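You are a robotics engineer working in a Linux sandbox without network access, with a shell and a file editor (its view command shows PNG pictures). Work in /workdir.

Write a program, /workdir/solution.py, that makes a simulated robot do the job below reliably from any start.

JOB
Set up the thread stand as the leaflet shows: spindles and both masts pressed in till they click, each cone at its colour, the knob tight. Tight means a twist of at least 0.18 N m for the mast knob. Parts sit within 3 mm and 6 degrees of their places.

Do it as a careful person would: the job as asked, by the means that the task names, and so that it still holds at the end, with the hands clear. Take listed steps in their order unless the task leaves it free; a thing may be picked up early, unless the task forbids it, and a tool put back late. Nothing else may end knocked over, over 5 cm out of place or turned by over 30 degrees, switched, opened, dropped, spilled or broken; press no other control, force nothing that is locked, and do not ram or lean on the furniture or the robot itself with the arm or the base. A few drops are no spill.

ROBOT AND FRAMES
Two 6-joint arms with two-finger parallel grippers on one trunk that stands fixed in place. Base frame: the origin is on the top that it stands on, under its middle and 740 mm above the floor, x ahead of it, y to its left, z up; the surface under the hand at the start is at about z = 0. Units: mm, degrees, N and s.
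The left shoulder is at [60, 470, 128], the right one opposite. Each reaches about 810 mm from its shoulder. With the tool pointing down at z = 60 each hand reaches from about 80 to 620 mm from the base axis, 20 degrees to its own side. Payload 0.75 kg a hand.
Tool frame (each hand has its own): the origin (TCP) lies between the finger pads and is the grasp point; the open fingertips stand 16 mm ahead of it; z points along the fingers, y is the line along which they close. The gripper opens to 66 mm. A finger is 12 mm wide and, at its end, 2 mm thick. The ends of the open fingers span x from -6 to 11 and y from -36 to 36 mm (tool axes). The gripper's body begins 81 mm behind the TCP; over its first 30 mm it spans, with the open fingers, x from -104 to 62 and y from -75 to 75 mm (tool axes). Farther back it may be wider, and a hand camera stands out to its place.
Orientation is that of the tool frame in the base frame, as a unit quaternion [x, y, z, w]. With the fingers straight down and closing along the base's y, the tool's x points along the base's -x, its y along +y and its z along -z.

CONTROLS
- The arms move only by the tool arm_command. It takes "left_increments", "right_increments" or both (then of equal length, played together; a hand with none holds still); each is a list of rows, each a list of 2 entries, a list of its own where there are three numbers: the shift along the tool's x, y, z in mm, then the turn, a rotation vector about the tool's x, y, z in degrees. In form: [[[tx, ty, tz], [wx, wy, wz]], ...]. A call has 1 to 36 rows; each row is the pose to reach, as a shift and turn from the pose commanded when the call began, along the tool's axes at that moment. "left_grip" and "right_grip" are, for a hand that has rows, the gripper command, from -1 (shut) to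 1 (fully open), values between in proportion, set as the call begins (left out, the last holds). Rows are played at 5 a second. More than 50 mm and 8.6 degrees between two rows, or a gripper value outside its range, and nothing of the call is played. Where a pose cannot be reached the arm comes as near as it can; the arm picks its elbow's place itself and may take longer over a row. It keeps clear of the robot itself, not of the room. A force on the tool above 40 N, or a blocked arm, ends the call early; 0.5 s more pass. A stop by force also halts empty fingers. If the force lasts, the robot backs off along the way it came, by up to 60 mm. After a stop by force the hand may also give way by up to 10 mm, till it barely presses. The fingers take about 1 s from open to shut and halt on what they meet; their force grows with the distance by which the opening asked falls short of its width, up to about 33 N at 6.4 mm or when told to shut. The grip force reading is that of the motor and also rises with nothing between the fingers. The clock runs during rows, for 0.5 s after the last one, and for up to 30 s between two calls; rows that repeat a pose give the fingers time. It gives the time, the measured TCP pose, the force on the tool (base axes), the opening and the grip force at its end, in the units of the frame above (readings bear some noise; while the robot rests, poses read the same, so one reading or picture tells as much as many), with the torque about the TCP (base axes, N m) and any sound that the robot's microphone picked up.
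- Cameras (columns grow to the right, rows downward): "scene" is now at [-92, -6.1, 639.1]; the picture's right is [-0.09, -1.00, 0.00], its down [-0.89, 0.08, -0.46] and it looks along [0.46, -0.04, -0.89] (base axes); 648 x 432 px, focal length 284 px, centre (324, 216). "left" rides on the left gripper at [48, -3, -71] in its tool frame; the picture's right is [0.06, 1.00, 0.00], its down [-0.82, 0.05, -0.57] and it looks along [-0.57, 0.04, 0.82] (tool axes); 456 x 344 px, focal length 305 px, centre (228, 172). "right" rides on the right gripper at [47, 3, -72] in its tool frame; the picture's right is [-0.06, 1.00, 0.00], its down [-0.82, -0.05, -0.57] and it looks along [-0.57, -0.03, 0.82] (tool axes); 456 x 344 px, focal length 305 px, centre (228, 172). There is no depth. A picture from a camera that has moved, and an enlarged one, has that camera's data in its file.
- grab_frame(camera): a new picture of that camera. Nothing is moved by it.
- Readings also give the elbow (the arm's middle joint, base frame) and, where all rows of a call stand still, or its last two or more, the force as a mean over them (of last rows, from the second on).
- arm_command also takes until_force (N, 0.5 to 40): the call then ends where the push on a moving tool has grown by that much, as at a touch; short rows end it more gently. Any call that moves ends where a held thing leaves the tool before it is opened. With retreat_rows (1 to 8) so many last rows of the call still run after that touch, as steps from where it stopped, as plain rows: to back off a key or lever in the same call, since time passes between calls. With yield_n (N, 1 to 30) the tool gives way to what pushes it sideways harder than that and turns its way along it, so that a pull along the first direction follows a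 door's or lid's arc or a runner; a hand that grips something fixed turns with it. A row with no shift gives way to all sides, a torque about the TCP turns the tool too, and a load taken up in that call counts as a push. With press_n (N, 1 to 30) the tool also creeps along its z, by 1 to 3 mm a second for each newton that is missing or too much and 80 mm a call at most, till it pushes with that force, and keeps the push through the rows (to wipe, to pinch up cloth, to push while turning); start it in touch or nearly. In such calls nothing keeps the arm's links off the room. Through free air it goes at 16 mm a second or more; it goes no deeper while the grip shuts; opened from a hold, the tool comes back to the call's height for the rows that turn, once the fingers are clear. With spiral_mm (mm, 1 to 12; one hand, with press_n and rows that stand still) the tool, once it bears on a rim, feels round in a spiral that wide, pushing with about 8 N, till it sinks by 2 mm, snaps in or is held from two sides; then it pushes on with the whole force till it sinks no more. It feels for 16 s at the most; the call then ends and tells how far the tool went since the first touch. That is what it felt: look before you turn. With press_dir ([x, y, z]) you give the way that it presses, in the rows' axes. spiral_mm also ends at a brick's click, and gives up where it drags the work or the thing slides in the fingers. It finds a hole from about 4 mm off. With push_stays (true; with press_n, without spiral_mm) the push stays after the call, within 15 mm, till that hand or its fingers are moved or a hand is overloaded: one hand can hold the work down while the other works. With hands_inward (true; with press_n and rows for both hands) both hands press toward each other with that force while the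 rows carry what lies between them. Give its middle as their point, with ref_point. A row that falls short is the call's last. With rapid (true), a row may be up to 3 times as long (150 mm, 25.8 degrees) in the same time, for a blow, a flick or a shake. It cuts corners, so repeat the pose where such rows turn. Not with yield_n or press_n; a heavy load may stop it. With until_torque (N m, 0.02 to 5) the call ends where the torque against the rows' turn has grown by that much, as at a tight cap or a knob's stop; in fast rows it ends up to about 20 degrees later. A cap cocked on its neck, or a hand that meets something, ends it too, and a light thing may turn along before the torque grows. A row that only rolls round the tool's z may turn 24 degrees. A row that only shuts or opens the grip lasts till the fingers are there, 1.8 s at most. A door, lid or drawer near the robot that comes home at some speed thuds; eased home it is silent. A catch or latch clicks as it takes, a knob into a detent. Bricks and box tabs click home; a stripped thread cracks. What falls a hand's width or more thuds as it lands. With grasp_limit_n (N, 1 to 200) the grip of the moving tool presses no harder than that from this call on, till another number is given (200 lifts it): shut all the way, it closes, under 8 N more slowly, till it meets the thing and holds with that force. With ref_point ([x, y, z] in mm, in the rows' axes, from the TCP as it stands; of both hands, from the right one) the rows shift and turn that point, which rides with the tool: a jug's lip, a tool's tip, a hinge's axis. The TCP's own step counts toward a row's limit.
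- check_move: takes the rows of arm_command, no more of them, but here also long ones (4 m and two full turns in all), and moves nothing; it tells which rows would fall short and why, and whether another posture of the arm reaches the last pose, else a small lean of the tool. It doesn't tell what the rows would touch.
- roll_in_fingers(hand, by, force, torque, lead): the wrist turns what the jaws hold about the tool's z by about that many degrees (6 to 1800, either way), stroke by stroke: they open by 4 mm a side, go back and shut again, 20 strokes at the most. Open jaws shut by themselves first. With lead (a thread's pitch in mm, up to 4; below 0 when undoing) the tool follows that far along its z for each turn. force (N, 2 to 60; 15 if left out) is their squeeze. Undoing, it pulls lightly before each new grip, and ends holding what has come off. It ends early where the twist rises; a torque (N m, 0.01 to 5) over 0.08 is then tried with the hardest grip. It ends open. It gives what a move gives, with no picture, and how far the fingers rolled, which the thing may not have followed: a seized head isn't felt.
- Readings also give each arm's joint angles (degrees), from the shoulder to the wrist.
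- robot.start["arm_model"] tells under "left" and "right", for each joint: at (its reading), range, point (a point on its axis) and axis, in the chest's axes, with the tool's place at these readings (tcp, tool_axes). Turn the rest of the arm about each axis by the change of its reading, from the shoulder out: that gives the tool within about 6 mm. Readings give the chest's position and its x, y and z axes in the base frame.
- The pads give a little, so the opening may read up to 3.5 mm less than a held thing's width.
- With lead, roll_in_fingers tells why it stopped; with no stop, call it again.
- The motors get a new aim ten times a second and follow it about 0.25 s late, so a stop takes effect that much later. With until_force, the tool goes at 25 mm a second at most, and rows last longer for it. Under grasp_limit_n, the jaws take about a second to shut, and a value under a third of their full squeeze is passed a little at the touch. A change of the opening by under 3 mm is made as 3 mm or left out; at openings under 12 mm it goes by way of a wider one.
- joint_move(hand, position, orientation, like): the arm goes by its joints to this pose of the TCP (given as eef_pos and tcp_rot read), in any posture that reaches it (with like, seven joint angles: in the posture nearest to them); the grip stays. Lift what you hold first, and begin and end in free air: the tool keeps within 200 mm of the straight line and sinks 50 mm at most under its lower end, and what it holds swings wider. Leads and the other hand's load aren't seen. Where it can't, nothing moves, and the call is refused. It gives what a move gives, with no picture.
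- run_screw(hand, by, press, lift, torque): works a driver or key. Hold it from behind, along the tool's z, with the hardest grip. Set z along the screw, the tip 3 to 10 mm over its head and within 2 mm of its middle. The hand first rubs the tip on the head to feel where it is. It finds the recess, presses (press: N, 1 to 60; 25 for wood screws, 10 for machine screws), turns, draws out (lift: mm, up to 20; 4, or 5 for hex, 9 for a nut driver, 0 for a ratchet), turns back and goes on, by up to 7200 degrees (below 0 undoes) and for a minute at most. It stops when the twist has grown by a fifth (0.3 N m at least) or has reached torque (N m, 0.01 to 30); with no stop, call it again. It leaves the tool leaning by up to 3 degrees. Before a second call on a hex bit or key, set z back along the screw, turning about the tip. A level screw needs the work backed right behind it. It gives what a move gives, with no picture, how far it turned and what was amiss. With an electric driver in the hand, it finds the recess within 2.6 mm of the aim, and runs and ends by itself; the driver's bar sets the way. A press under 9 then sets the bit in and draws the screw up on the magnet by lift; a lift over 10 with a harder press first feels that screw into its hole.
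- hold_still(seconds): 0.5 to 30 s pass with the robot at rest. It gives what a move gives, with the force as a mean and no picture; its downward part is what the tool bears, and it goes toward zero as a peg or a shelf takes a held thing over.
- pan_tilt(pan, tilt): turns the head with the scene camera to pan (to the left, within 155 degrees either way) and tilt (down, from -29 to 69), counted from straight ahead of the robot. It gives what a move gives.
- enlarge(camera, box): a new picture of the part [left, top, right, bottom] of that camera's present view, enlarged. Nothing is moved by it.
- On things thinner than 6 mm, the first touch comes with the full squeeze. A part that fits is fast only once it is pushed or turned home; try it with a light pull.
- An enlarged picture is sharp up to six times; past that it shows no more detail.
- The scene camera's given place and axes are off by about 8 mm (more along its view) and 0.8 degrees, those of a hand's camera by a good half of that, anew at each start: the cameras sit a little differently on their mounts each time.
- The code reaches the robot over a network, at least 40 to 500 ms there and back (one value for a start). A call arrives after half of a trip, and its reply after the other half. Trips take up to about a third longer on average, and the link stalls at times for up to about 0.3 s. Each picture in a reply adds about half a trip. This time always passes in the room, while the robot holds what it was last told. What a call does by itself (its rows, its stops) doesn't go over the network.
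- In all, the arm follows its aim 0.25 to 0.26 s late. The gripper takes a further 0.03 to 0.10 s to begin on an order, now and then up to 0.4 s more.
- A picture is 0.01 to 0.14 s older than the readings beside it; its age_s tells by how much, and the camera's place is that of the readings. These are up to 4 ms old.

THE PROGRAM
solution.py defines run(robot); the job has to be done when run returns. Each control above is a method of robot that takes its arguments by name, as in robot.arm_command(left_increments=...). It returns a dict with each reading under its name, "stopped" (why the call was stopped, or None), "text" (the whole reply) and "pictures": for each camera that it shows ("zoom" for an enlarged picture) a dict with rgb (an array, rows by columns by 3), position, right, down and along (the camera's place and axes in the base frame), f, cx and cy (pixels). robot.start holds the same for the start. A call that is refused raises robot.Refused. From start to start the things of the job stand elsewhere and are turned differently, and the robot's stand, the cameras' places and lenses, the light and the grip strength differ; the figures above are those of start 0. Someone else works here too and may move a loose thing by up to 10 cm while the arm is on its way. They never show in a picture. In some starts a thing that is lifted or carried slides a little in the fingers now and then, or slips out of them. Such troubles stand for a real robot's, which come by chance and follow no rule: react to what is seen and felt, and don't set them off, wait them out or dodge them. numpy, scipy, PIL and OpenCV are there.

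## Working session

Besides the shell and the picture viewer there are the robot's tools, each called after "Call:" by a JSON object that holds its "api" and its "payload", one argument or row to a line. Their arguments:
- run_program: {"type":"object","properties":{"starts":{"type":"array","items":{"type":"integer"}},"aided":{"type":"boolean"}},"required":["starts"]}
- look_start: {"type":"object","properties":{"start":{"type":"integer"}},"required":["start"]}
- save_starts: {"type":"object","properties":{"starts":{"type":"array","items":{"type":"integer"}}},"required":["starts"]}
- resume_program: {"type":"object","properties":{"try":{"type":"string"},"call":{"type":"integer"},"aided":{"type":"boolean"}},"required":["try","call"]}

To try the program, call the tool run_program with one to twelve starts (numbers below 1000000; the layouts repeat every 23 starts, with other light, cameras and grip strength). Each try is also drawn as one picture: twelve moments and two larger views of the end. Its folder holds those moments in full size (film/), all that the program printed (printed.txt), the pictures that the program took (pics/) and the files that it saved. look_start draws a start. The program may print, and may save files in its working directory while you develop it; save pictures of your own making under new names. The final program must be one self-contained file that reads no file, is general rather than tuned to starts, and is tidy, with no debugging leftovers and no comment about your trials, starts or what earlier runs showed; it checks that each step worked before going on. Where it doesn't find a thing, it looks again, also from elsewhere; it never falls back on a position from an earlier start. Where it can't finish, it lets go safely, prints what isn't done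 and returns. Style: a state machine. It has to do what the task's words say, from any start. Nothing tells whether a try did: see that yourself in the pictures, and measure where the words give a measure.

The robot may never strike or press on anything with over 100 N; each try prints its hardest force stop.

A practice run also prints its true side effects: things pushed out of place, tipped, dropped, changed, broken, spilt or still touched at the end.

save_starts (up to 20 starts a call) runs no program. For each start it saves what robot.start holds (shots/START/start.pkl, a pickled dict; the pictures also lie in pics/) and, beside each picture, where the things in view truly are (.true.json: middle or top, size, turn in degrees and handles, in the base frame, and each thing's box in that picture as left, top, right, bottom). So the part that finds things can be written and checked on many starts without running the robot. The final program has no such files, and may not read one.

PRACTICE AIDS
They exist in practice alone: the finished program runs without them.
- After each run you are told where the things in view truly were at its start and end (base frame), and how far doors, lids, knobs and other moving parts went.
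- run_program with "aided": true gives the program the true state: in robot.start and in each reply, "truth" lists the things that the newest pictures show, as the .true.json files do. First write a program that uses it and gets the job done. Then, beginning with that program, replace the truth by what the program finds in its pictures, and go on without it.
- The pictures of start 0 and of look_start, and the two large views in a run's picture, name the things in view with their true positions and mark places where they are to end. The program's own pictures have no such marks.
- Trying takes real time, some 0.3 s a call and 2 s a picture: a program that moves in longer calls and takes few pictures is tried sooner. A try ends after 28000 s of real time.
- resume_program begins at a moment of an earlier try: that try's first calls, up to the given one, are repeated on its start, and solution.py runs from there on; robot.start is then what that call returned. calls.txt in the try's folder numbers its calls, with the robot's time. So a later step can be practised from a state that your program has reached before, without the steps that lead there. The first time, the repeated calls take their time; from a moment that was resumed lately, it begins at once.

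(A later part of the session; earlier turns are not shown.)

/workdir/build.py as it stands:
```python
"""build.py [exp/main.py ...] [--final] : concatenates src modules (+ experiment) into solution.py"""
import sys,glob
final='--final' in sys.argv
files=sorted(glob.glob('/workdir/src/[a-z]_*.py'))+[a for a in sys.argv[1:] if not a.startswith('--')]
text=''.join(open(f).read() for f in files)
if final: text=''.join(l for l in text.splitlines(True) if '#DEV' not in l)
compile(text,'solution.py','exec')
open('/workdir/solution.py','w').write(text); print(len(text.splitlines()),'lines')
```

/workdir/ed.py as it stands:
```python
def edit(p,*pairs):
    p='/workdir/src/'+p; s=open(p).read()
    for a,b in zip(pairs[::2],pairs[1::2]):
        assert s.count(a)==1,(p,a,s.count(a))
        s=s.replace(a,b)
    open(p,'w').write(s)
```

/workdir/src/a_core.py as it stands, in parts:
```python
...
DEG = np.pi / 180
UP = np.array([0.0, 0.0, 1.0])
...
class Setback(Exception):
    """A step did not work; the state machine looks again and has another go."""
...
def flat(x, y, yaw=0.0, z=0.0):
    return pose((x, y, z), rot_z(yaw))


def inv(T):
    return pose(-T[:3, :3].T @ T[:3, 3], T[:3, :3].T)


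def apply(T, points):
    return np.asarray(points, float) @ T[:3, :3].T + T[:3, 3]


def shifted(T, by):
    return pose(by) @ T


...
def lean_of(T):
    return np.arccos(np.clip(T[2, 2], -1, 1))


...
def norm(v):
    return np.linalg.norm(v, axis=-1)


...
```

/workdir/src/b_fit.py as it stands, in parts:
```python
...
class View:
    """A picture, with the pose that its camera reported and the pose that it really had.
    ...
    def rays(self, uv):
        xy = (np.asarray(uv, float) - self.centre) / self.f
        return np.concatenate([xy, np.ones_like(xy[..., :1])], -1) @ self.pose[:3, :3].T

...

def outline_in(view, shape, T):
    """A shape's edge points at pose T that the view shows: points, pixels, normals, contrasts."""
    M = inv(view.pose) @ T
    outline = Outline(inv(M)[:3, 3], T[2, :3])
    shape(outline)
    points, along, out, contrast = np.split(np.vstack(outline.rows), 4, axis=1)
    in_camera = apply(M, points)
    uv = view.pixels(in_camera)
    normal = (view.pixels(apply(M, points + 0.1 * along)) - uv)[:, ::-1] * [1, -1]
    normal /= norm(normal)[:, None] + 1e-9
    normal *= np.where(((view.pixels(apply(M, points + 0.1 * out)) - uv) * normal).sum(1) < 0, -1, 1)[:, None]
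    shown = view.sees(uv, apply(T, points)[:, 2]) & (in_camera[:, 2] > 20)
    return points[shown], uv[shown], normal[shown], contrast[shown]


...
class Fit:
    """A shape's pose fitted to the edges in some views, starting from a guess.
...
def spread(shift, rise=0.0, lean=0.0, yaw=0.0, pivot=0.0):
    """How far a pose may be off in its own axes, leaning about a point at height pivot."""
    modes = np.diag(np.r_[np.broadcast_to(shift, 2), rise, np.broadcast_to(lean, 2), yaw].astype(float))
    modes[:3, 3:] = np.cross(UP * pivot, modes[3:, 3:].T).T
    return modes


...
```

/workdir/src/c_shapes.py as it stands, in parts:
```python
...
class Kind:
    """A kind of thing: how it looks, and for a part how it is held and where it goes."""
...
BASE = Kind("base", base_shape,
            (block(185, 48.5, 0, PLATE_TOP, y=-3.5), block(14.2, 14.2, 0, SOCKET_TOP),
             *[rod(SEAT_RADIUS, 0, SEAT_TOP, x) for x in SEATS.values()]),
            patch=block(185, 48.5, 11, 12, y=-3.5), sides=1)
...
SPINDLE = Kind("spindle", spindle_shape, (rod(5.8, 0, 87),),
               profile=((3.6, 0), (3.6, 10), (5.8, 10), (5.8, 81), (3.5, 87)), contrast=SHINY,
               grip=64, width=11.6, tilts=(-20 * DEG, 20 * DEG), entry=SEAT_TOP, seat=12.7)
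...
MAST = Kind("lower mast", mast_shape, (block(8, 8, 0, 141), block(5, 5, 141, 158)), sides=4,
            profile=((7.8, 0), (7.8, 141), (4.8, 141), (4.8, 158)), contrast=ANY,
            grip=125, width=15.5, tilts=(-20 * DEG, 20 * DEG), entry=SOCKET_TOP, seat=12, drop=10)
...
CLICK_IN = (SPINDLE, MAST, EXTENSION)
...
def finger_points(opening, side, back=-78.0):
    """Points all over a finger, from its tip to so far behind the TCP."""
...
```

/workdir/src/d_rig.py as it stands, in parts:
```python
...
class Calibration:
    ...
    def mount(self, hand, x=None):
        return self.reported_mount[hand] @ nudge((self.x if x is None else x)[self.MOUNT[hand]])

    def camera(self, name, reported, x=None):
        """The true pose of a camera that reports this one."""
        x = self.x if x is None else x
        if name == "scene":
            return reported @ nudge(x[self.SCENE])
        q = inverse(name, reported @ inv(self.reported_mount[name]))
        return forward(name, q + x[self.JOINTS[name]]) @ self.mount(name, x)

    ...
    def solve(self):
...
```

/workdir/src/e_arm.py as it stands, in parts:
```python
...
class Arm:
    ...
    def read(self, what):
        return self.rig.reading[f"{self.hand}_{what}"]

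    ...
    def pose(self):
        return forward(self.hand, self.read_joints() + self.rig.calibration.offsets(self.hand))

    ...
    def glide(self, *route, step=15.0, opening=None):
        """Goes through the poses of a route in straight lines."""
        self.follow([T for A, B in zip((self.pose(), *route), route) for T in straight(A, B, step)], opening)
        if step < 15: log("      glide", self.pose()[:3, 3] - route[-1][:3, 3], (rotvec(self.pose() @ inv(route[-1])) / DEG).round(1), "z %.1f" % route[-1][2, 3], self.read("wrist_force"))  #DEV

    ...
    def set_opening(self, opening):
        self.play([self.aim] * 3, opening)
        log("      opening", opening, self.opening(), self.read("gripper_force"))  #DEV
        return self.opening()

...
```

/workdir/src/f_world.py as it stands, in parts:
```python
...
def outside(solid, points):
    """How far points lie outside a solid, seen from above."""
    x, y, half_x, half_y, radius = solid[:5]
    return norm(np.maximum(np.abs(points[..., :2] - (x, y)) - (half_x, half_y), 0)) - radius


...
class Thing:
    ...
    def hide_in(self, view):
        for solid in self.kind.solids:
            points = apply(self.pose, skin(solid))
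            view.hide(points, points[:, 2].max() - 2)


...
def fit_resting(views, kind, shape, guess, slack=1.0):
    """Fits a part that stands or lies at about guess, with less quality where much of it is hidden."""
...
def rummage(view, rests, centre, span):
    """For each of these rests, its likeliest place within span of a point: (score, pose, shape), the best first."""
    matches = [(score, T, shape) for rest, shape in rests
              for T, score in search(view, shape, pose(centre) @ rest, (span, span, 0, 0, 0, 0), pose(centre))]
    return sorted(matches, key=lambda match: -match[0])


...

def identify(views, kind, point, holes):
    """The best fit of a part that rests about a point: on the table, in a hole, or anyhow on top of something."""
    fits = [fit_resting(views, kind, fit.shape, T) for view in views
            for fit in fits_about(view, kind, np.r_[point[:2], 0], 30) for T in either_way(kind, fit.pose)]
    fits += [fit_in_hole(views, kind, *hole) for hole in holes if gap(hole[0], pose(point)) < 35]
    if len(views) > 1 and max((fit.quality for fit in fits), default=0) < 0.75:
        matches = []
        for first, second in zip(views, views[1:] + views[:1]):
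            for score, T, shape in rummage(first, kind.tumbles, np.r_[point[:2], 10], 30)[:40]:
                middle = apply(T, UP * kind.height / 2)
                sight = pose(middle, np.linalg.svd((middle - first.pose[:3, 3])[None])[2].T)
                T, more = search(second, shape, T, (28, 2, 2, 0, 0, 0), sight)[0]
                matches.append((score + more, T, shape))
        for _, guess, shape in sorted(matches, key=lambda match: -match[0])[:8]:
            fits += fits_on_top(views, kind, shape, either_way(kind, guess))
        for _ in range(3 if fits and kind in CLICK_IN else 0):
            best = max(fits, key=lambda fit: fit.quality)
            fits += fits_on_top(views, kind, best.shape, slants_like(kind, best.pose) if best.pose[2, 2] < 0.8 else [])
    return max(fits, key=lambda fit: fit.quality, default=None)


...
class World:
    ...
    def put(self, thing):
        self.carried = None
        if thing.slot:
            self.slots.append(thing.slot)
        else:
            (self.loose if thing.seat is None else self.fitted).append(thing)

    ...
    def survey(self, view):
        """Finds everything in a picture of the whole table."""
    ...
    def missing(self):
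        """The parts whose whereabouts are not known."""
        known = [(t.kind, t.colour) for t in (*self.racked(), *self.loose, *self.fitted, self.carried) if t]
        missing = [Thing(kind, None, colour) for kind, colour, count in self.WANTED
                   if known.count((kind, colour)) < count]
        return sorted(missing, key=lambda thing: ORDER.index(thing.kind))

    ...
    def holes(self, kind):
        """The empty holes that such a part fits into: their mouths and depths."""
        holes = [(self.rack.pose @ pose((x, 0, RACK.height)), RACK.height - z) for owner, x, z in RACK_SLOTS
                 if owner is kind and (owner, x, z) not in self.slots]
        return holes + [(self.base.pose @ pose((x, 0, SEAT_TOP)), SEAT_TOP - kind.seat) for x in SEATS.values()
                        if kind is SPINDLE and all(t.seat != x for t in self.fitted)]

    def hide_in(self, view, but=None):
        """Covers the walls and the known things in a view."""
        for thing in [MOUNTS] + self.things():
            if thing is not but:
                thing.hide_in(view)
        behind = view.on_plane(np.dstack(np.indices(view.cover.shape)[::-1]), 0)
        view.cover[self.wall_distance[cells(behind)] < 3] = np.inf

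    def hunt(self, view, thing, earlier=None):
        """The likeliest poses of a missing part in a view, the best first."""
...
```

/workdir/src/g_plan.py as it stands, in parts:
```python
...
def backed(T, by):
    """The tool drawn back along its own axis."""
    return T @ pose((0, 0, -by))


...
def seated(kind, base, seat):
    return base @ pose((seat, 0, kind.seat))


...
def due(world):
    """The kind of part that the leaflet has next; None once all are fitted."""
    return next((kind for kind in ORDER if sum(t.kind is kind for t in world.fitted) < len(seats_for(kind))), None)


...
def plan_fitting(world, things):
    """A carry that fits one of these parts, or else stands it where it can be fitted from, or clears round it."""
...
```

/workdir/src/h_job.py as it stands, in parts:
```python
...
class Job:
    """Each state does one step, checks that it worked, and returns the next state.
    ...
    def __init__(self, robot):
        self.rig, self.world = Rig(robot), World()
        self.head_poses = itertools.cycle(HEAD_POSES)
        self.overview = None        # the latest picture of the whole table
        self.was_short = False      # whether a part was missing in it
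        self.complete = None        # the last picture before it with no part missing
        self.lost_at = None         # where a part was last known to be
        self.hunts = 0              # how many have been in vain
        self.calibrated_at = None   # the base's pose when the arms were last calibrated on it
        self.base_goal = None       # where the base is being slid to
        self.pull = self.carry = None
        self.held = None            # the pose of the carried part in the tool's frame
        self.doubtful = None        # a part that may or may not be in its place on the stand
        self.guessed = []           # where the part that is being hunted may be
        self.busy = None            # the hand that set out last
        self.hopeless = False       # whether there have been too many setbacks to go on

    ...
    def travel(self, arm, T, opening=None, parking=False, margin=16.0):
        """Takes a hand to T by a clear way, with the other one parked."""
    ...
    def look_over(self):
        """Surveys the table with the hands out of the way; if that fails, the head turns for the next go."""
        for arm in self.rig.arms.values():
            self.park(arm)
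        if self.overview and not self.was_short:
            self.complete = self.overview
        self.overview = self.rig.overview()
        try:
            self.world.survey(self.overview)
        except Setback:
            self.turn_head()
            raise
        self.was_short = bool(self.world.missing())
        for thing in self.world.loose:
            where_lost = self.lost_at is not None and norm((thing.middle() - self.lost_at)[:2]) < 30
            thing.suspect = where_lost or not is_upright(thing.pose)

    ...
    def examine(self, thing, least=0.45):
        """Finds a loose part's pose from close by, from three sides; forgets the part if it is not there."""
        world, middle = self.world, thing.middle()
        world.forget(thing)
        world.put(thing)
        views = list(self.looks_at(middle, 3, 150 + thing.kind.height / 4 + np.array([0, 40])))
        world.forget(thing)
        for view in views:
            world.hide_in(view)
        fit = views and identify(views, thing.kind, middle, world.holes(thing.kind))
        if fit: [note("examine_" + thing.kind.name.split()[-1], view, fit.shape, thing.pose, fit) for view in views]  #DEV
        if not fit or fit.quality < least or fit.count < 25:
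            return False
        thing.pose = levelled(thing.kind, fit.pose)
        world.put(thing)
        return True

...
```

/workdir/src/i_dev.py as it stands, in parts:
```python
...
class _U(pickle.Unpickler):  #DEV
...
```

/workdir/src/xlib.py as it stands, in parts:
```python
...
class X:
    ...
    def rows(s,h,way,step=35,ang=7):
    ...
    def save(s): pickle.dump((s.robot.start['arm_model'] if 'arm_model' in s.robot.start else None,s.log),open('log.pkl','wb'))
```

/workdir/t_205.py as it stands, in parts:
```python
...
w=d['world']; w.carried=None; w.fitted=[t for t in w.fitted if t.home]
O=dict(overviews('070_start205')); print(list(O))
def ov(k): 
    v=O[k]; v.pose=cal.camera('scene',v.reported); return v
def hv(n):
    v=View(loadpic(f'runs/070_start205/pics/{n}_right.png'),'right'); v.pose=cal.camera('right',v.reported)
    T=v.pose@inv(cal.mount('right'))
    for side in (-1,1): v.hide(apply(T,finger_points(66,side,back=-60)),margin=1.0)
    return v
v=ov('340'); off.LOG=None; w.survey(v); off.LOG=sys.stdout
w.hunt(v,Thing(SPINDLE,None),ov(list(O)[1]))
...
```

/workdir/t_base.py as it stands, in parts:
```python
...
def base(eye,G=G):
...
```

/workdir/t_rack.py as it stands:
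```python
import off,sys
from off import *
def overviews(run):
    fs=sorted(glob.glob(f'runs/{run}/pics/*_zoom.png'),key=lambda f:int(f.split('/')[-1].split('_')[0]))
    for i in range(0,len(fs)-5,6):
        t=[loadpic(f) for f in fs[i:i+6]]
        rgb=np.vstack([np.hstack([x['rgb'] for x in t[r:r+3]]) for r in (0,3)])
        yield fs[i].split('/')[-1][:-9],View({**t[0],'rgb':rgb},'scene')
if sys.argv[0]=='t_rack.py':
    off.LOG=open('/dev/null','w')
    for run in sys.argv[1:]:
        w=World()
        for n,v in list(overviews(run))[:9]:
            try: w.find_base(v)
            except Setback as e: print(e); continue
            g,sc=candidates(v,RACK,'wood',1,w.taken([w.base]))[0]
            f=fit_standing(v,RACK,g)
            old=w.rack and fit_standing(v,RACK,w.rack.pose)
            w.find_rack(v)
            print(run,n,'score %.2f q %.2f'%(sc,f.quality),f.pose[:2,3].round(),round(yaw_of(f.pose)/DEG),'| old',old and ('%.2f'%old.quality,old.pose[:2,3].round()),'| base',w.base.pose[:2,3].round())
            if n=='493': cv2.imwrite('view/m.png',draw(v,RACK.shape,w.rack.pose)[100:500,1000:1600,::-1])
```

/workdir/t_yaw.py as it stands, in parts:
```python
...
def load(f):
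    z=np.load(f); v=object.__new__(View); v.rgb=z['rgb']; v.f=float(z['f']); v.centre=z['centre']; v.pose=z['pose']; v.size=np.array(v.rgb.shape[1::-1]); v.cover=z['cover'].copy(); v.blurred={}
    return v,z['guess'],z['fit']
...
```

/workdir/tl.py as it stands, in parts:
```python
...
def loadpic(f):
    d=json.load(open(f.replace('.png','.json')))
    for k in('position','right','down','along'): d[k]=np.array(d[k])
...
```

View /workdir/view/m.png

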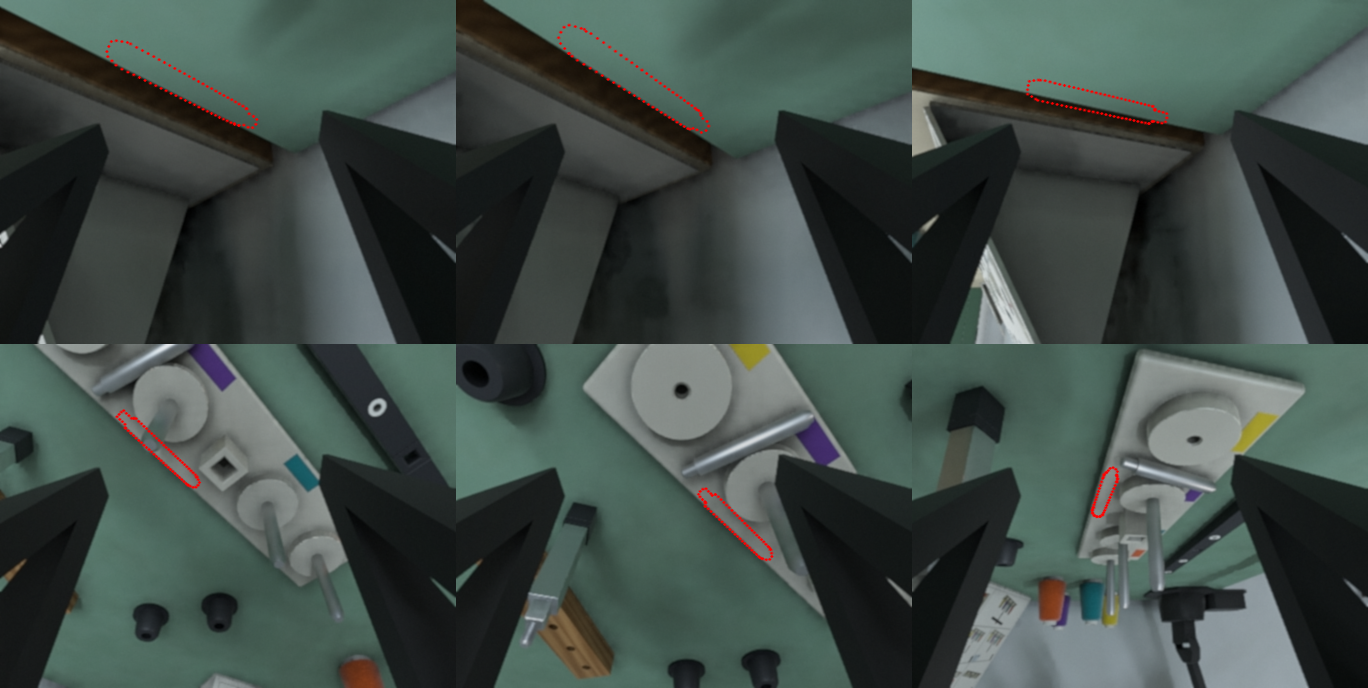

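```bash
cd /workdir && cat > t_205b.py <<'E'
import off,sys
from t_rack import *
exec(open('t_205.py').read().split("v=ov('340')")[0])
for k in ('301','334',None):
    O=dict(overviews('070_start205'))
    v=ov('340'); off.LOG=None; w.survey(v); off.LOG=sys.stdout
    print('earlier',k); w.hunt(v,Thing(SPINDLE,None),k and ov(k))
V=[hv(n) for n in (354,356,359)]
for v in V: w.hide_in(v)
f=identify(V,SPINDLE,np.array([297,-204,29.]),w.holes(SPINDLE)); print(('%.2f'%f.quality,f.count,apply(f.pose,UP*43).round(),round(lean_of(f.pose)/DEG)))
th=Thing(SPINDLE,f.pose); w.put(th); w.slots=[s for s in w.slots if s[0] is MAST]
try: c=plan_fitting(w,[th]); print(c.hand,c.goal[:3,3],c.cost,c.slot)
except Setback as e: print(e)
O=dict(overviews('070_start205')); save('view/m.png',[O[k].rgb[150:450,950:1400] for k in ('301','334','340')],3)
E
python3 t_205b.py; cat runs/070_start205/printed.txt | cut -c1-100
```

```text
['005', '106', '301', '334', '340', '494', '500', '659', '665', '822']
base 0.89011246 0.9008596511993697 [ 309.84 -115.1     0.  ] 1.968253968253968 0.0
rack 0.82532240390925 0.825470807335358 0.02323653660389673
   seen guide bar black [(0.87, [195.0, -0.0])]
   seen cone orange [(0.66, [413.0, 278.0])]
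   seen cone teal [(0.71, [327.0, 302.0])]
   seen cone purple [(0.68, [403.0, 488.0])]
   seen cone yellow [(0.71, [264.0, 490.0])]
   seen cone holder black [(0.94, [101.0, -99.0]), (0.88, [466.0, 30.0]), (0.83, [369.0, -344.0]), (0.87, [546.0, -20.0])]
   seen knob red [(0.91, [361.0, -456.0])]
   seen mast extension black [(0.67, [429.0, -248.0])]
   seen spindle None []
   seen lower mast None []
earlier 301
   hunt spindle 0.45 [ 297. -204.   29.] lean 90
rack 0.8253774250073842 0.825470807335358 0.0030413991335798644
   seen guide bar black [(0.87, [195.0, -0.0])]
   seen cone orange [(0.66, [413.0, 278.0])]
   seen cone teal [(0.71, [327.0, 302.0])]
   seen cone purple [(0.68, [403.0, 488.0])]
   seen cone yellow [(0.71, [264.0, 490.0])]
   seen cone holder black [(0.94, [101.0, -99.0]), (0.88, [466.0, 30.0]), (0.83, [369.0, -344.0]), (0.87, [546.0, -20.0])]
   seen knob red [(0.91, [361.0, -456.0])]
   seen mast extension black [(0.67, [429.0, -248.0])]
   seen spindle None []
   seen lower mast None []
earlier 334
rack 0.8255011299922317 0.825470807335358 0.004378610983479563
   seen guide bar black [(0.87, [195.0, -0.0])]
   seen cone orange [(0.66, [413.0, 278.0])]
   seen cone teal [(0.71, [327.0, 302.0])]
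   seen cone purple [(0.68, [403.0, 488.0])]
   seen cone yellow [(0.71, [264.0, 490.0])]
   seen cone holder black [(0.94, [101.0, -99.0]), (0.88, [466.0, 30.0]), (0.83, [369.0, -344.0]), (0.87, [546.0, -20.0])]
   seen knob red [(0.91, [361.0, -456.0])]
   seen mast extension black [(0.67, [429.0, -248.0])]
   seen spindle None []
   seen lower mast None []
earlier None
   hunt spindle 0.60 [ 334. -123.   29.] lean 90
   hunt spindle 0.46 [300.  62.  29.] lean 90
   hunt spindle 0.46 [ 244. -245.   29.] lean 90
   hunt spindle 0.45 [ 297. -204.   29.] lean 90
   hunt spindle 0.45 [341.  -1.  29.] lean 90
   hunt spindle 0.44 [ 327. -257.   29.] lean 90
   hunt spindle 0.43 [ 251. -193.   29.] lean 90
   hunt spindle 0.42 [259.  26.  29.] lean 90
   hunt spindle 0.41 [ 281. -284.   29.] lean 90
   hunt spindle 0.35 [254. -64.  29.] lean 90
   hunt spindle 0.35 [257.  55.  67.] lean 0
   hunt spindle 0.35 [ 254. -152.   29.] lean 90
   hunt spindle 0.33 [ 716. -545.    6.] lean 90
('0.19', 15, array([ 300., -194.,   43.]), 0)
right [ 301.97 -259.88   12.7 ] 0.5310985720138119 None
place: the spindle does not go into its place
inspect: the spindle is not in its place
hunt: the spindle is nowhere to be seen
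hunt: the spindle is nowhere to be seen
hunt: the spindle is nowhere to be seen
Not done: 1 x spindle, 4 x cone holder, 4 x cone, 1 x lower mast, 1 x mast extension, 1 x guide bar,
```

```bash
cd /workdir && grep -n "^SHINY\|^PLATE_TOP\|^SEAT_TOP\|PLATE_TOP, SEAT" src/*.py; sed -n '/^def edge_strength/,/^class Fit/p' src/b_fit.py; cat > t_205c.py <<'E'
import off,sys
from t_rack import *
exec(open('t_205.py').read().split("v=ov('340')")[0])
v=ov('340'); off.LOG=None; w.survey(v)
V=[hv(n) for n in (354,356,359)]
def tri(uvs,Vs):
    R=[(v.pose[:3,3],v.rays(np.array(uv))/norm(v.rays(np.array(uv)))) for v,uv in zip(Vs,uvs)]
    A=sum(np.eye(3)-np.outer(a,a) for p,a in R); return np.linalg.solve(A,sum((np.eye(3)-np.outer(a,a))@p for p,a in R))
foot=tri([(684-456,472-344),(1125-912,463-344)],V[1:]); top=tri([(812-456,417-344),(1214-912,488-344)],V[1:])
print(foot,top,norm(foot-top)); z=(top-foot)/norm(top-foot); y=np.cross(UP,z); y/=norm(y)
T=pose(foot,np.c_[np.cross(y,z),y,z])
for hide in (0,1):
    V=[hv(n) for n in (354,356,359)]
    if hide: [w.hide_in(v) for v in V]
    f=fit_resting(V,SPINDLE,SPINDLE.silhouette,T,5)
    print(hide,'%.2f'%f.quality,f.count,apply(f.pose,UP*43).round(),round(lean_of(f.pose)/DEG),[round(Fit([v],SPINDLE.silhouette,f.pose,spread(.1,.1),reaches=(2,2)).quality,2) for v in V])
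th=Thing(SPINDLE,f.pose); w.put(th); w.slots=[s for s in w.slots if s[0] is MAST]
try: c=plan_fitting(w,[th]); print(c.hand,c.goal[:3,3],c.cost,c.slot)
except Setback as e: print(e)
E
python3 t_205c.py
```

```text
src/b_fit.py:10:SHINY = GREY + 0.7 * BRIGHT
def edge_strength(step, contrast):
    return np.where(contrast.any(-1), (step * contrast).sum(-1), 0.58 * norm(step))


def nearest_edges(view, uv, normal, contrast, reach):
    """How far along each normal the best edge lies, in pixels, and how strong it is."""
    step = 1.0 if reach <= 6 else 2.0 if reach <= 16 else 3.0
    t = np.arange(-np.ceil(reach / step) - 2, np.ceil(reach / step) + 3) * step
    across = (normal[:, ::-1] * [1, -1])[:, None, None] * (np.array([-1.5, 0, 1.5]) * step)[:, None]
    profile = view.sample(uv[:, None, None] + normal[:, None, None] * t[:, None, None] + across, 0.7 * step).mean(2)
    s = edge_strength(profile[:, :-2] - profile[:, 2:], contrast[:, None])
    middle, t = s[:, 1:-1], t[2:-2]
    peak = (middle >= s[:, :-2]) & (middle > s[:, 2:]) & (middle > 0)
    i = np.arange(len(uv))
    j = np.argmax(np.where(peak, np.sqrt(np.abs(middle)) * np.exp(-0.5 * (t / reach) ** 2), -1), 1)
    a, b, c = s[i, j], s[i, j + 1], s[i, j + 2]
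    offset = t[j] + step * np.clip(0.5 * (a - c) / np.minimum(a - 2 * b + c, -1e-9), -0.5, 0.5)
    return offset, np.where(peak[i, j], b, 0)


class Fit:
['005', '106', '301', '334', '340', '494', '500', '659', '665', '822']
base 0.89011246 0.9008596511993697 [ 309.84 -115.1     0.  ] 1.968253968253968 0.0
rack 0.82532240390925 0.825470807335358 0.02323653660389673
   seen guide bar black [(0.87, [195.0, -0.0])]
   seen cone orange [(0.66, [413.0, 278.0])]
   seen cone teal [(0.71, [327.0, 302.0])]
   seen cone purple [(0.68, [403.0, 488.0])]
   seen cone yellow [(0.71, [264.0, 490.0])]
   seen cone holder black [(0.94, [101.0, -99.0]), (0.88, [466.0, 30.0]), (0.83, [369.0, -344.0]), (0.87, [546.0, -20.0])]
   seen knob red [(0.91, [361.0, -456.0])]
   seen mast extension black [(0.67, [429.0, -248.0])]
   seen spindle None []
   seen lower mast None []
[ 338.48 -222.83   18.72] [ 258.21 -193.21   17.34] 85.57385340777721
0 0.46 93 [ 299. -206.   21.] 91 [np.float64(0.58), np.float64(0.43), np.float64(0.38)]
1 0.45 86 [ 298. -205.   21.] 90 [np.float64(0.58), np.float64(0.45), np.float64(0.41)]
right [ 450. -330.    0.] 0.09326913691793881 None
```

```bash
cd /workdir && sed -n 1,16p src/b_fit.py; cat > t_any.py <<'E'
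import off,sys,time
from t_rack import *
off.LOG=None
ANYSP=Kind("spindle", spindle_shape, SPINDLE.solids, profile=SPINDLE.profile, contrast=np.zeros(3))
def case(run,st,first):
    name,d,cal,aims,n=off._U(open(st,'rb')).load()
    w=d['world']; w.carried=None; w.fitted=[t for t in w.fitted if t.home]
    v=dict(overviews(run))[first]; v.pose=cal.camera('scene',v.reported); w.survey(v)
    def hv(n):
        v=View(loadpic(f'runs/{run}/pics/{n}_right.png'),'right'); v.pose=cal.camera('right',v.reported)
        T=v.pose@inv(cal.mount('right'))
        for side in (-1,1): v.hide(apply(T,finger_points(66,side,back=-60)),margin=1.0)
        w.hide_in(v); return v
    return w,hv
if sys.argv[1]=='a':
    w,hv=case('073_start222','runs/074_start222/st/0210.pkl','369')
    L=[((377,379,381),(130,-154,20)),((383,385,388),(153,-167,6)),((390,392,394),(128,-154,29)),((397,399,401),None),((403,405,407),None),((425,427,429),None),((431,434,436),None)]
else:
    w,hv=case('070_start205','runs/071_start205/st/0333.pkl','340')
    L=[((354,356,359),(297,-204,29)),((348,350,352),None),((354,356,359),(334,-123,29)),((361,363,365),None),((367,370,372),None),((374,377,380),None)]
def tri(V):
    R=[(v.pose[:3,3],v.pose[:3,2]) for v in V]
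    A=sum(np.eye(3)-np.outer(a,a) for p,a in R); return np.linalg.solve(A,sum((np.eye(3)-np.outer(a,a))@p for p,a in R))
for nums,pt in L:
    V=[hv(n) for n in nums]; p=tri(V) if pt is None else np.array(pt,float); out=[]
    for k in (SPINDLE,ANYSP):
        off.CLICK_IN=CLICK_IN+(ANYSP,)
        f=identify(V,k,p,[]); out+=[f and '%.2f %s %d'%(f.quality,apply(f.pose,UP*43).round(),round(lean_of(f.pose)/DEG))]
    print(nums,p.round(),*out,sep=' | ',flush=True)
E
(timeout 560 python3 t_any.py a > u1.txt 2>&1 &  timeout 560 python3 t_any.py b > u2.txt 2>&1; wait); cat u1.txt u2.txt
```

```text
# ---------------------------------------------------------------- fitting outlines to pictures

# What tells a thing's side of an edge from the other side, as weights on log R, G, B.
BRIGHT = np.ones(3) / 3
DARK = -BRIGHT
GREY = np.array([0.55, -1.95, 1.4])     # against the table's green and the rack's wood, lit or in shadow
BLACK = GREY + 0.4 * DARK
SHINY = GREY + 0.7 * BRIGHT
RED = np.array([0.7, -0.7, 0.0])
ANY = np.zeros(3)

# Log red and log blue over green, less those of the table.
TABLE_CHROMA = np.float32([-0.24, -0.12])
COLOURS = {"table": (0, 0), "white": (0.2, 0.08), "black": (0.2, 0.08), "wood": (0.5, -0.2), "red": (1.0, 0.1),
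rack 0.6612603578327029 0.5575324985418936 0.8455295238487505
   seen guide bar black [(0.77, [544.0, -420.0])]
   seen cone orange [(0.66, [360.0, 331.0])]
   seen cone teal [(0.64, [203.0, 246.0])]
   seen cone purple [(0.7, [270.0, 344.0])]
   seen cone yellow [(0.71, [254.0, 506.0])]
   seen cone holder black [(0.91, [28.0, -219.0]), (0.86, [570.0, -101.0]), (0.86, [338.0, -219.0]), (0.81, [318.0, -488.0])]
   seen knob red [(0.84, [252.0, -384.0])]
   seen mast extension black [(0.65, [364.0, -346.0])]
   seen spindle None []
   seen lower mast None []
(377, 379, 381) | [ 130. -154.   20.] | 0.47 [ 161. -170.   17.] 70 | 0.75 [ 156. -167.   19.] 109
(383, 385, 388) | [ 153. -167.    6.] | 0.45 [ 155. -168.   20.] 108 | 0.73 [ 156. -168.   20.] 108
(390, 392, 394) | [ 128. -154.   29.] | 0.50 [ 154. -166.   19.] 109 | 0.75 [ 154. -166.   18.] 109
(397, 399, 401) | [ 39. -23.  80.] | 0.30 [ 41. -19.  67.] 11 | 0.27 [ 31. -13.  38.] 130
(403, 405, 407) | [142. -94.  72.] | 0.43 [126. -99.  47.] 48 | 0.36 [ 128. -102.   54.] 130
(425, 427, 429) | [ 112. -116.   65.] | 0.36 [  90. -107.    5.] 90 | 0.44 [109. -97.  12.] 90
(431, 434, 436) | [ 108. -204.   68.] | 0.30 [ 136. -188.   14.] 90 | 0.29 [  75. -205.    5.] 90
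base 0.89011246 0.9008596511993697 [ 309.84 -115.1     0.  ] 1.968253968253968 0.0
rack 0.82532240390925 0.825470807335358 0.02323653660389673
   seen guide bar black [(0.87, [195.0, -0.0])]
   seen cone orange [(0.66, [413.0, 278.0])]
   seen cone teal [(0.71, [327.0, 302.0])]
   seen cone purple [(0.68, [403.0, 488.0])]
   seen cone yellow [(0.71, [264.0, 490.0])]
   seen cone holder black [(0.94, [101.0, -99.0]), (0.88, [466.0, 30.0]), (0.83, [369.0, -344.0]), (0.87, [546.0, -20.0])]
   seen knob red [(0.91, [361.0, -456.0])]
   seen mast extension black [(0.67, [429.0, -248.0])]
   seen spindle None []
   seen lower mast None []
(354, 356, 359) | [ 297. -204.   29.] | 0.19 [ 300. -194.   43.] 0 | 0.44 [ 299. -205.   21.] 91
(348, 350, 352) | [ 720. -539.   45.] | 0.28 [ 697. -540.    5.] 90 | 0.61 [ 722. -556.    5.] 90
(354, 356, 359) | [ 334. -123.   29.] | 0.35 [ 347. -150.   11.] 91 | 0.18 [ 315. -128.   43.] 0
(361, 363, 365) | [ 340. -170.   87.] | 0.33 [ 347. -139.   12.] 90 | 0.25 [ 341. -160.   31.] 49
(367, 370, 372) | [335. -89.  70.] | 0.38 [350. -72.   9.] 91 | 0.31 [321. -85.  28.] 109
(374, 377, 380) | [337. -82. 100.] | 0.35 [353. -57.  11.] 91 | 0.37 [353. -44.  13.] 75
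```

```bash
cd /workdir && python3 - <<'E'
from ed import edit
edit('f_world.py', '''def identify(views, kind, point, holes):''', '''def identify(views, kind, point, holes, at_base):''')
edit('f_world.py', '''        matches = []
        for first, second in zip(views, views[1:] + views[:1]):
            for score, T, shape in rummage(first, kind.tumbles, np.r_[point[:2], 10], 30)[:40]:''',
'''        matches, tumbles = [], kind.tumbles
        if at_base and kind in CLICK_IN:    # steel is brighter than the table, but darker than the base
            tumbles = [(T, by_any_edges(shape)) for T, shape in tumbles]
        for first, second in zip(views, views[1:] + views[:1]):
            for score, T, shape in rummage(first, tumbles, np.r_[point[:2], 10], 30)[:40]:''')
edit('h_job.py', '''        fit = views and identify(views, thing.kind, middle, world.holes(thing.kind))''',
'''        at_base = outside(BASE.patch, apply(inv(world.base.pose), middle)) < 30
        fit = views and identify(views, thing.kind, middle, world.holes(thing.kind), at_base)''')
edit('h_job.py', '''self.was_short = bool(self.world.missing())''', '''self.was_short = bool(self.world.missing() or self.doubtful)''')
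edit('h_job.py', '''# whether a part was missing in it''', '''# whether a part was missing or doubtful in it''')
edit('h_job.py', '''# the last picture before it with no part missing''', '''# the last picture before it with no such part''')
edit('b_fit.py', '''def outline_in(view, shape, T):''', '''def by_any_edges(shape):
    """The same shape, but found whatever sets it off from its background."""
    def unsigned(o):
        shape(o)
        o.rows = [np.c_[rows[:, :9], np.zeros((len(rows), 3))] for rows in o.rows]
    return unsigned


def outline_in(view, shape, T):''')
E
sed -n '/^class Outline/,/def circle/p' src/b_fit.py | head -30; ls exp; grep -l "drop" exp/* | head; sed -i 's/for k in (SPINDLE,ANYSP)/for k in (SPINDLE,)/; s/identify(V,k,p,\[\])/identify(V,k,p,[],outside(BASE.patch, apply(inv(w.base.pose), p)) < 30)/' t_any.py; (timeout 560 python3 t_any.py a > u1.txt 2>&1 &  timeout 560 python3 t_any.py b > u2.txt 2>&1; wait); grep -h "^(\|Error" u1.txt u2.txt
```

```text
class Outline:
    """Points on the edges of a thing that can be seen from eye, in the thing's frame, as is up."""

    def __init__(self, eye, up):
        self.eye, self.up, self.rows = eye, up, []

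    def add(self, points, along, outward, contrast, shown=True):
        rows = np.hstack(np.broadcast_arrays(points, along, outward, contrast))
        self.rows.append(rows[np.broadcast_to(shown, len(rows))])

    def line(self, a, b, outward, contrast, n):
        a, b = np.array(a, float), np.array(b, float)
        steps = (np.arange(n)[:, None] + 0.7) / (n + 0.4)
        self.add(a + (b - a) * steps, (b - a) / norm(b - a), outward, contrast)

    def ring(self, centre, radius, contrast, n, facing=(-2, 2)):
        """A level circle, as far as its cosine towards the eye lies within facing."""
        a = np.arange(n) * 2 * np.pi / n
        out = np.c_[np.cos(a), np.sin(a), np.zeros(n)]
        points = np.add(centre, radius * out)
        cosine = ((self.eye - points) * out).sum(1) / norm(self.eye - points)
        self.add(points, np.cross(UP, out), out, contrast, (cosine > facing[0]) & (cosine < facing[1]))

    def flanks(self, r0, z0, r1, z1, contrast, n):
        """The two silhouette lines of a cone round the z axis."""
        cosine = (r0 + (r1 - r0) / (z1 - z0) * (self.eye[2] - z0)) / (norm(self.eye[:2]) + 1e-9)
        if abs(cosine) < 0.95:
            for side in (-1, 1):
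                out = rot_z(np.arctan2(self.eye[1], self.eye[0]) + side * np.arccos(cosine))[:, 0]
                self.line(out * r0 + UP * z0, out * r1 + UP * z1, out, contrast, n)
c1.py
d1.py
d2.py
e1.py
e10.py
e11.py
e2.py
e3.py
e4.py
e5.py
e6.py
e7.py
e8.py
e9.py
f1.py
lib0.py
look.py
look2.py
p1.py
p2.py
probe.py
s1.py
short.py
short2.py
wr.py
x1.py
x2.py
exp/d1.py
exp/d2.py
(377, 379, 381) | [ 130. -154.   20.] | 0.75 [ 156. -167.   19.] 109
(383, 385, 388) | [ 153. -167.    6.] | 0.73 [ 156. -168.   20.] 108
(390, 392, 394) | [ 128. -154.   29.] | 0.76 [ 154. -166.   18.] 109
(397, 399, 401) | [ 39. -23.  80.] | 0.30 [ 41. -19.  67.] 11
(403, 405, 407) | [142. -94.  72.] | 0.36 [ 128. -102.   54.] 130
(425, 427, 429) | [ 112. -116.   65.] | 0.44 [109. -97.  12.] 90
(431, 434, 436) | [ 108. -204.   68.] | 0.38 [ 134. -185.   12.] 91
(354, 356, 359) | [ 297. -204.   29.] | 0.44 [ 299. -205.   21.] 91
(348, 350, 352) | [ 720. -539.   45.] | 0.28 [ 697. -540.    5.] 90
(354, 356, 359) | [ 334. -123.   29.] | 0.18 [ 315. -128.   43.] 0
(361, 363, 365) | [ 340. -170.   87.] | 0.22 [ 313. -157.   55.] 26
(367, 370, 372) | [335. -89.  70.] | 0.31 [ 310. -117.   42.] 13
(374, 377, 380) | [337. -82. 100.] | 0.37 [353. -44.  13.] 75
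```

```bash
cd /workdir && cat > exp/drop_base.py <<'E'


_choose, _place, DROPS = Job.choose, Job.place, [1, 3]
def choose(self):
    return self.finish if due(self.world) is not SPINDLE and all(t.home for t in self.world.fitted) else _choose(self)
def place(self):
    carry, n = self.carry, len(self.world.fitted)
    if carry.thing.kind is SPINDLE and carry.seat is not None and n in DROPS:
        DROPS.remove(n)
        arm, base = self.rig.arms[carry.hand], self.world.base.pose
        rng = np.random.default_rng(int(self.rig.reading["time"] * 100))
        goal = seated(SPINDLE, base, carry.seat) @ flat(0, 0, carry.place_spin)
        off = base[:3, :3] @ (rng.uniform(-25, 25), rng.uniform(-12, 12), 22)
        self.travel(arm, shifted(goal @ inv(self.held), off + UP * 10))
        arm.glide(shifted(goal @ inv(self.held), off), step=6)
        arm.set_opening(44); arm.set_opening(44)
        arm.glide(backed(arm.pose(), 45), step=10)
        arm.set_opening(0)
        self.carry.goal = shifted(self.carry.goal, UP * 30)
        raise Setback("dropped for a test")
    return _place(self)
Job.choose, Job.place = choose, place
Job.MOST_SETBACKS = 5
E
python3 build.py exp/drop_base.py && python3 -c "import solution"
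```

```text
2820 lines
```

Call:
{"api": "run_program", "payload": {
  "starts": [200,204,213,219]
}}

```text
start 200: the program ran to its end; ended at 4744 s after 1357 calls; force stops 0; side effects: none; picture: runs/075_start200/film.png
truly, at the start (base frame, mm): thread stand base middle [329.0, 25.0, 20.0], turned -99.0 degrees; cone holder middle [123.0, -28.0, 16.0], turned 155.0 degrees; overlock cone middle [309.0, 311.0, 48.0], turned 180.0 degrees; cone holder middle [524.0, -375.0, 16.0], turned 86.0 degrees; overlock cone middle [102.0, 177.0, 48.0], turned 177.0 degrees; cone holder middle [111.0, 76.0, 16.0], turned 150.0 degrees; overlock cone middle [402.0, 341.0, 48.0], turned 86.0 degrees; cone holder middle [462.0, -228.0, 16.0], turned -84.0 degrees; overlock cone middle [134.0, 278.0, 48.0], turned -164.0 degrees; thread guide bar middle [223.0, 19.0, 7.0], turned -91.0 degrees; spindle middle [350.0, -225.0, 59.0], turned -94.0 degrees; spindle middle [348.0, -263.0, 59.0], turned -94.0 degrees; spindle middle [345.0, -301.0, 59.0], turned -94.0 degrees; spindle middle [343.0, -338.0, 59.0], turned -94.0 degrees; lower mast middle [340.0, -378.0, 83.0], turned -94.0 degrees; mast extension middle [274.0, -252.0, 58.0], turned -58.0 degrees
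truly, at the end (base frame, mm): thread stand base middle [224.0, -78.0, 20.0], turned -118.0 degrees; cone holder middle [205.0, 154.0, 16.0], turned 167.0 degrees; overlock cone middle [309.0, 311.0, 48.0], turned 180.0 degrees; cone holder middle [524.0, -375.0, 16.0], turned 86.0 degrees; overlock cone middle [102.0, 177.0, 48.0], turned 177.0 degrees; cone holder middle [111.0, 76.0, 16.0], turned 150.0 degrees; overlock cone middle [402.0, 341.0, 48.0], turned 86.0 degrees; cone holder middle [462.0, -228.0, 16.0], turned -84.0 degrees; overlock cone middle [134.0, 278.0, 48.0], turned -164.0 degrees; thread guide bar middle [537.0, -186.0, 7.0], turned -60.0 degrees; spindle middle [296.0, 47.0, 56.0], turned -119.0 degrees; spindle middle [271.0, -19.0, 67.0], turned -62.0 degrees; spindle middle [255.0, -27.0, 56.0], turned -30.0 degrees; spindle middle [198.0, -133.0, 56.0], turned -43.0 degrees; lower mast middle [339.0, -381.0, 83.0], turned -93.0 degrees; mast extension middle [274.0, -252.0, 58.0], turned -58.0 degrees
haul: the right arm was stopped: stopped in row 4 (right hand): the held thing left the tool; the commanded pose is now the measured one
place: dropped for a test
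inspect: the spindle is not in its place
hunt: the spindle is nowhere to be seen
hunt: the spindle is nowhere to be seen
hunt: the spindle is nowhere to be seen
hunt: the spindle is nowhere to be seen
hunt: the spindle is nowhere to be seen
Not done: 1 x spindle, 4 x cone holder, 4 x cone, 1 x lower mast, 1 x mast extension, 1 x guide bar, 1 x knob

start 204: the program ran to its end; ended at 2389 s after 745 calls; force stops 0; side effects: none; picture: runs/075_start204/film.png
truly, at the start (base frame, mm): thread stand base middle [348.0, 42.0, 20.0], turned -87.0 degrees; cone holder middle [125.0, -71.0, 16.0], turned 176.0 degrees; overlock cone middle [326.0, 345.0, 48.0], turned -165.0 degrees; cone holder middle [103.0, -273.0, 16.0], turned 153.0 degrees; overlock cone middle [97.0, 269.0, 48.0], turned -166.0 degrees; cone holder middle [184.0, -159.0, 16.0], turned 77.0 degrees; overlock cone middle [355.0, 450.0, 48.0], turned 91.0 degrees; cone holder middle [512.0, -84.0, 16.0], turned 157.0 degrees; overlock cone middle [259.0, 480.0, 48.0], turned 4.0 degrees; thread guide bar middle [232.0, 60.0, 7.0], turned -89.0 degrees; spindle middle [398.0, -214.0, 59.0], turned -55.0 degrees; spindle middle [419.0, -245.0, 59.0], turned -55.0 degrees; spindle middle [441.0, -277.0, 59.0], turned -55.0 degrees; spindle middle [463.0, -308.0, 59.0], turned -55.0 degrees; lower mast middle [486.0, -341.0, 83.0], turned -55.0 degrees; mast extension middle [268.0, -294.0, 58.0], turned -87.0 degrees
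truly, at the end (base frame, mm): thread stand base middle [243.0, -75.0, 20.0], turned -81.0 degrees; cone holder middle [125.0, -71.0, 16.0], turned 176.0 degrees; overlock cone middle [326.0, 345.0, 48.0], turned -165.0 degrees; cone holder middle [103.0, -273.0, 16.0], turned 153.0 degrees; overlock cone middle [97.0, 269.0, 48.0], turned -166.0 degrees; cone holder middle [134.0, -167.0, 16.0], turned 93.0 degrees; overlock cone middle [355.0, 450.0, 48.0], turned 91.0 degrees; cone holder middle [512.0, -84.0, 16.0], turned 157.0 degrees; overlock cone middle [259.0, 480.0, 48.0], turned 4.0 degrees; thread guide bar middle [452.0, -451.0, 7.0], turned 165.0 degrees; spindle middle [224.0, 69.0, 56.0], turned 37.0 degrees; spindle middle [237.0, -15.0, 56.0], turned -30.0 degrees; spindle middle [256.0, -134.0, 56.0], turned -21.0 degrees; spindle middle [265.0, -204.0, 67.0], turned -50.0 degrees; lower mast middle [484.0, -342.0, 83.0], turned -55.0 degrees; mast extension middle [390.0, -346.0, 58.0], turned -90.0 degrees
place: dropped for a test
inspect: the spindle is not in its place
place: dropped for a test
inspect: the spindle is not in its place
hunt: the spindle is nowhere to be seen
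choose: no hand can get the spindle to its place
choose: no hand can get the spindle to its place
Not done: 1 x spindle, 4 x cone holder, 4 x cone, 1 x lower mast, 1 x mast extension, 1 x guide bar, 1 x knob

start 213: the program ran to its end; ended at 3987 s after 1223 calls; force stops 0; side effects: none; picture: runs/075_start213/film.png
truly, at the start (base frame, mm): thread stand base middle [306.0, 46.0, 20.0], turned -84.0 degrees; cone holder middle [508.0, -382.0, 16.0], turned 14.0 degrees; overlock cone middle [421.0, 300.0, 48.0], turned -96.0 degrees; cone holder middle [290.0, -214.0, 16.0], turned 61.0 degrees; overlock cone middle [295.0, 314.0, 48.0], turned -78.0 degrees; cone holder middle [425.0, -7.0, 16.0], turned -89.0 degrees; overlock cone middle [427.0, 388.0, 48.0], turned -13.0 degrees; cone holder middle [209.0, -314.0, 16.0], turned -70.0 degrees; overlock cone middle [341.0, 496.0, 48.0], turned -160.0 degrees; thread guide bar middle [151.0, 111.0, 7.0], turned -78.0 degrees; spindle middle [426.0, -130.0, 59.0], turned -61.0 degrees; spindle middle [445.0, -164.0, 59.0], turned -61.0 degrees; spindle middle [463.0, -197.0, 59.0], turned -61.0 degrees; spindle middle [481.0, -230.0, 59.0], turned -61.0 degrees; lower mast middle [501.0, -265.0, 83.0], turned -61.0 degrees; mast extension middle [386.0, -357.0, 58.0], turned -119.0 degrees
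truly, at the end (base frame, mm): thread stand base middle [318.0, -104.0, 20.0], turned -72.0 degrees; cone holder middle [508.0, -382.0, 16.0], turned 14.0 degrees; overlock cone middle [421.0, 300.0, 48.0], turned -96.0 degrees; cone holder middle [203.0, -213.0, 16.0], turned 75.0 degrees; overlock cone middle [295.0, 314.0, 48.0], turned -78.0 degrees; cone holder middle [189.0, -123.0, 16.0], turned -134.0 degrees; overlock cone middle [427.0, 388.0, 48.0], turned -13.0 degrees; cone holder middle [209.0, -314.0, 16.0], turned -70.0 degrees; overlock cone middle [341.0, 496.0, 48.0], turned -160.0 degrees; thread guide bar middle [151.0, 111.0, 7.0], turned -78.0 degrees; spindle middle [275.0, 35.0, 56.0], turned -12.0 degrees; spindle middle [314.0, -62.0, 67.0], turned -43.0 degrees; spindle middle [302.0, -46.0, 56.0], turned -26.0 degrees; spindle middle [340.0, -160.0, 56.0], turned -41.0 degrees; lower mast middle [501.0, -265.0, 83.0], turned -61.0 degrees; mast extension middle [386.0, -357.0, 58.0], turned -119.0 degrees
place: dropped for a test
inspect: the spindle is not in its place
hunt: the spindle is nowhere to be seen
hunt: the spindle is nowhere to be seen
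hunt: the spindle is nowhere to be seen
choose: no hand can get the spindle to its place
hunt: the spindle is nowhere to be seen
choose: no hand can get the spindle to its place
Not done: 1 x spindle, 4 x cone holder, 4 x cone, 1 x lower mast, 1 x mast extension, 1 x guide bar, 1 x knob

start 219: the program ran to its end; ended at 1951 s after 764 calls; force stops 0; side effects: none; picture: runs/075_start219/film.png
truly, at the start (base frame, mm): thread stand base middle [323.0, -30.0, 20.0], turned -85.0 degrees; cone holder middle [51.0, -118.0, 16.0], turned 96.0 degrees; overlock cone middle [339.0, 237.0, 48.0], turned -58.0 degrees; cone holder middle [549.0, -245.0, 16.0], turned 82.0 degrees; overlock cone middle [141.0, 203.0, 48.0], turned -110.0 degrees; cone holder middle [129.0, -298.0, 16.0], turned -129.0 degrees; overlock cone middle [237.0, 293.0, 48.0], turned 43.0 degrees; cone holder middle [215.0, -332.0, 16.0], turned -87.0 degrees; overlock cone middle [134.0, 305.0, 48.0], turned 160.0 degrees; thread guide bar middle [161.0, -36.0, 7.0], turned 79.0 degrees; spindle middle [336.0, -276.0, 59.0], turned -83.0 degrees; spindle middle [341.0, -313.0, 59.0], turned -83.0 degrees; spindle middle [345.0, -351.0, 59.0], turned -83.0 degrees; spindle middle [350.0, -389.0, 59.0], turned -83.0 degrees; lower mast middle [354.0, -429.0, 83.0], turned -83.0 degrees; mast extension middle [272.0, -312.0, 58.0], turned -94.0 degrees
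truly, at the end (base frame, mm): thread stand base middle [257.0, -94.0, 20.0], turned -101.0 degrees; cone holder middle [51.0, -118.0, 16.0], turned 96.0 degrees; overlock cone middle [339.0, 237.0, 48.0], turned -58.0 degrees; cone holder middle [549.0, -245.0, 16.0], turned 82.0 degrees; overlock cone middle [141.0, 203.0, 48.0], turned -110.0 degrees; cone holder middle [129.0, -298.0, 16.0], turned -129.0 degrees; overlock cone middle [237.0, 293.0, 48.0], turned 43.0 degrees; cone holder middle [215.0, -332.0, 16.0], turned -87.0 degrees; overlock cone middle [134.0, 305.0, 48.0], turned 160.0 degrees; thread guide bar middle [161.0, -36.0, 7.0], turned 79.0 degrees; spindle middle [288.0, 48.0, 56.0], turned -131.0 degrees; spindle middle [233.0, -237.0, 56.0], turned 76.0 degrees; spindle middle [272.0, -35.0, 56.0], turned -42.0 degrees; spindle middle [249.0, -153.0, 56.0], turned -23.0 degrees; lower mast middle [353.0, -429.0, 83.0], turned -82.0 degrees; mast extension middle [272.0, -312.0, 58.0], turned -94.0 degrees
place: dropped for a test
inspect: the spindle is not in its place
hunt: the spindle is nowhere to be seen
place: the spindle does not go into its place
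pick: the spindle is not where it was
place: dropped for a test
inspect: the spindle is not in its place
Not done: 4 x cone holder, 4 x cone, 1 x lower mast, 1 x mast extension, 1 x guide bar, 1 x knob
```

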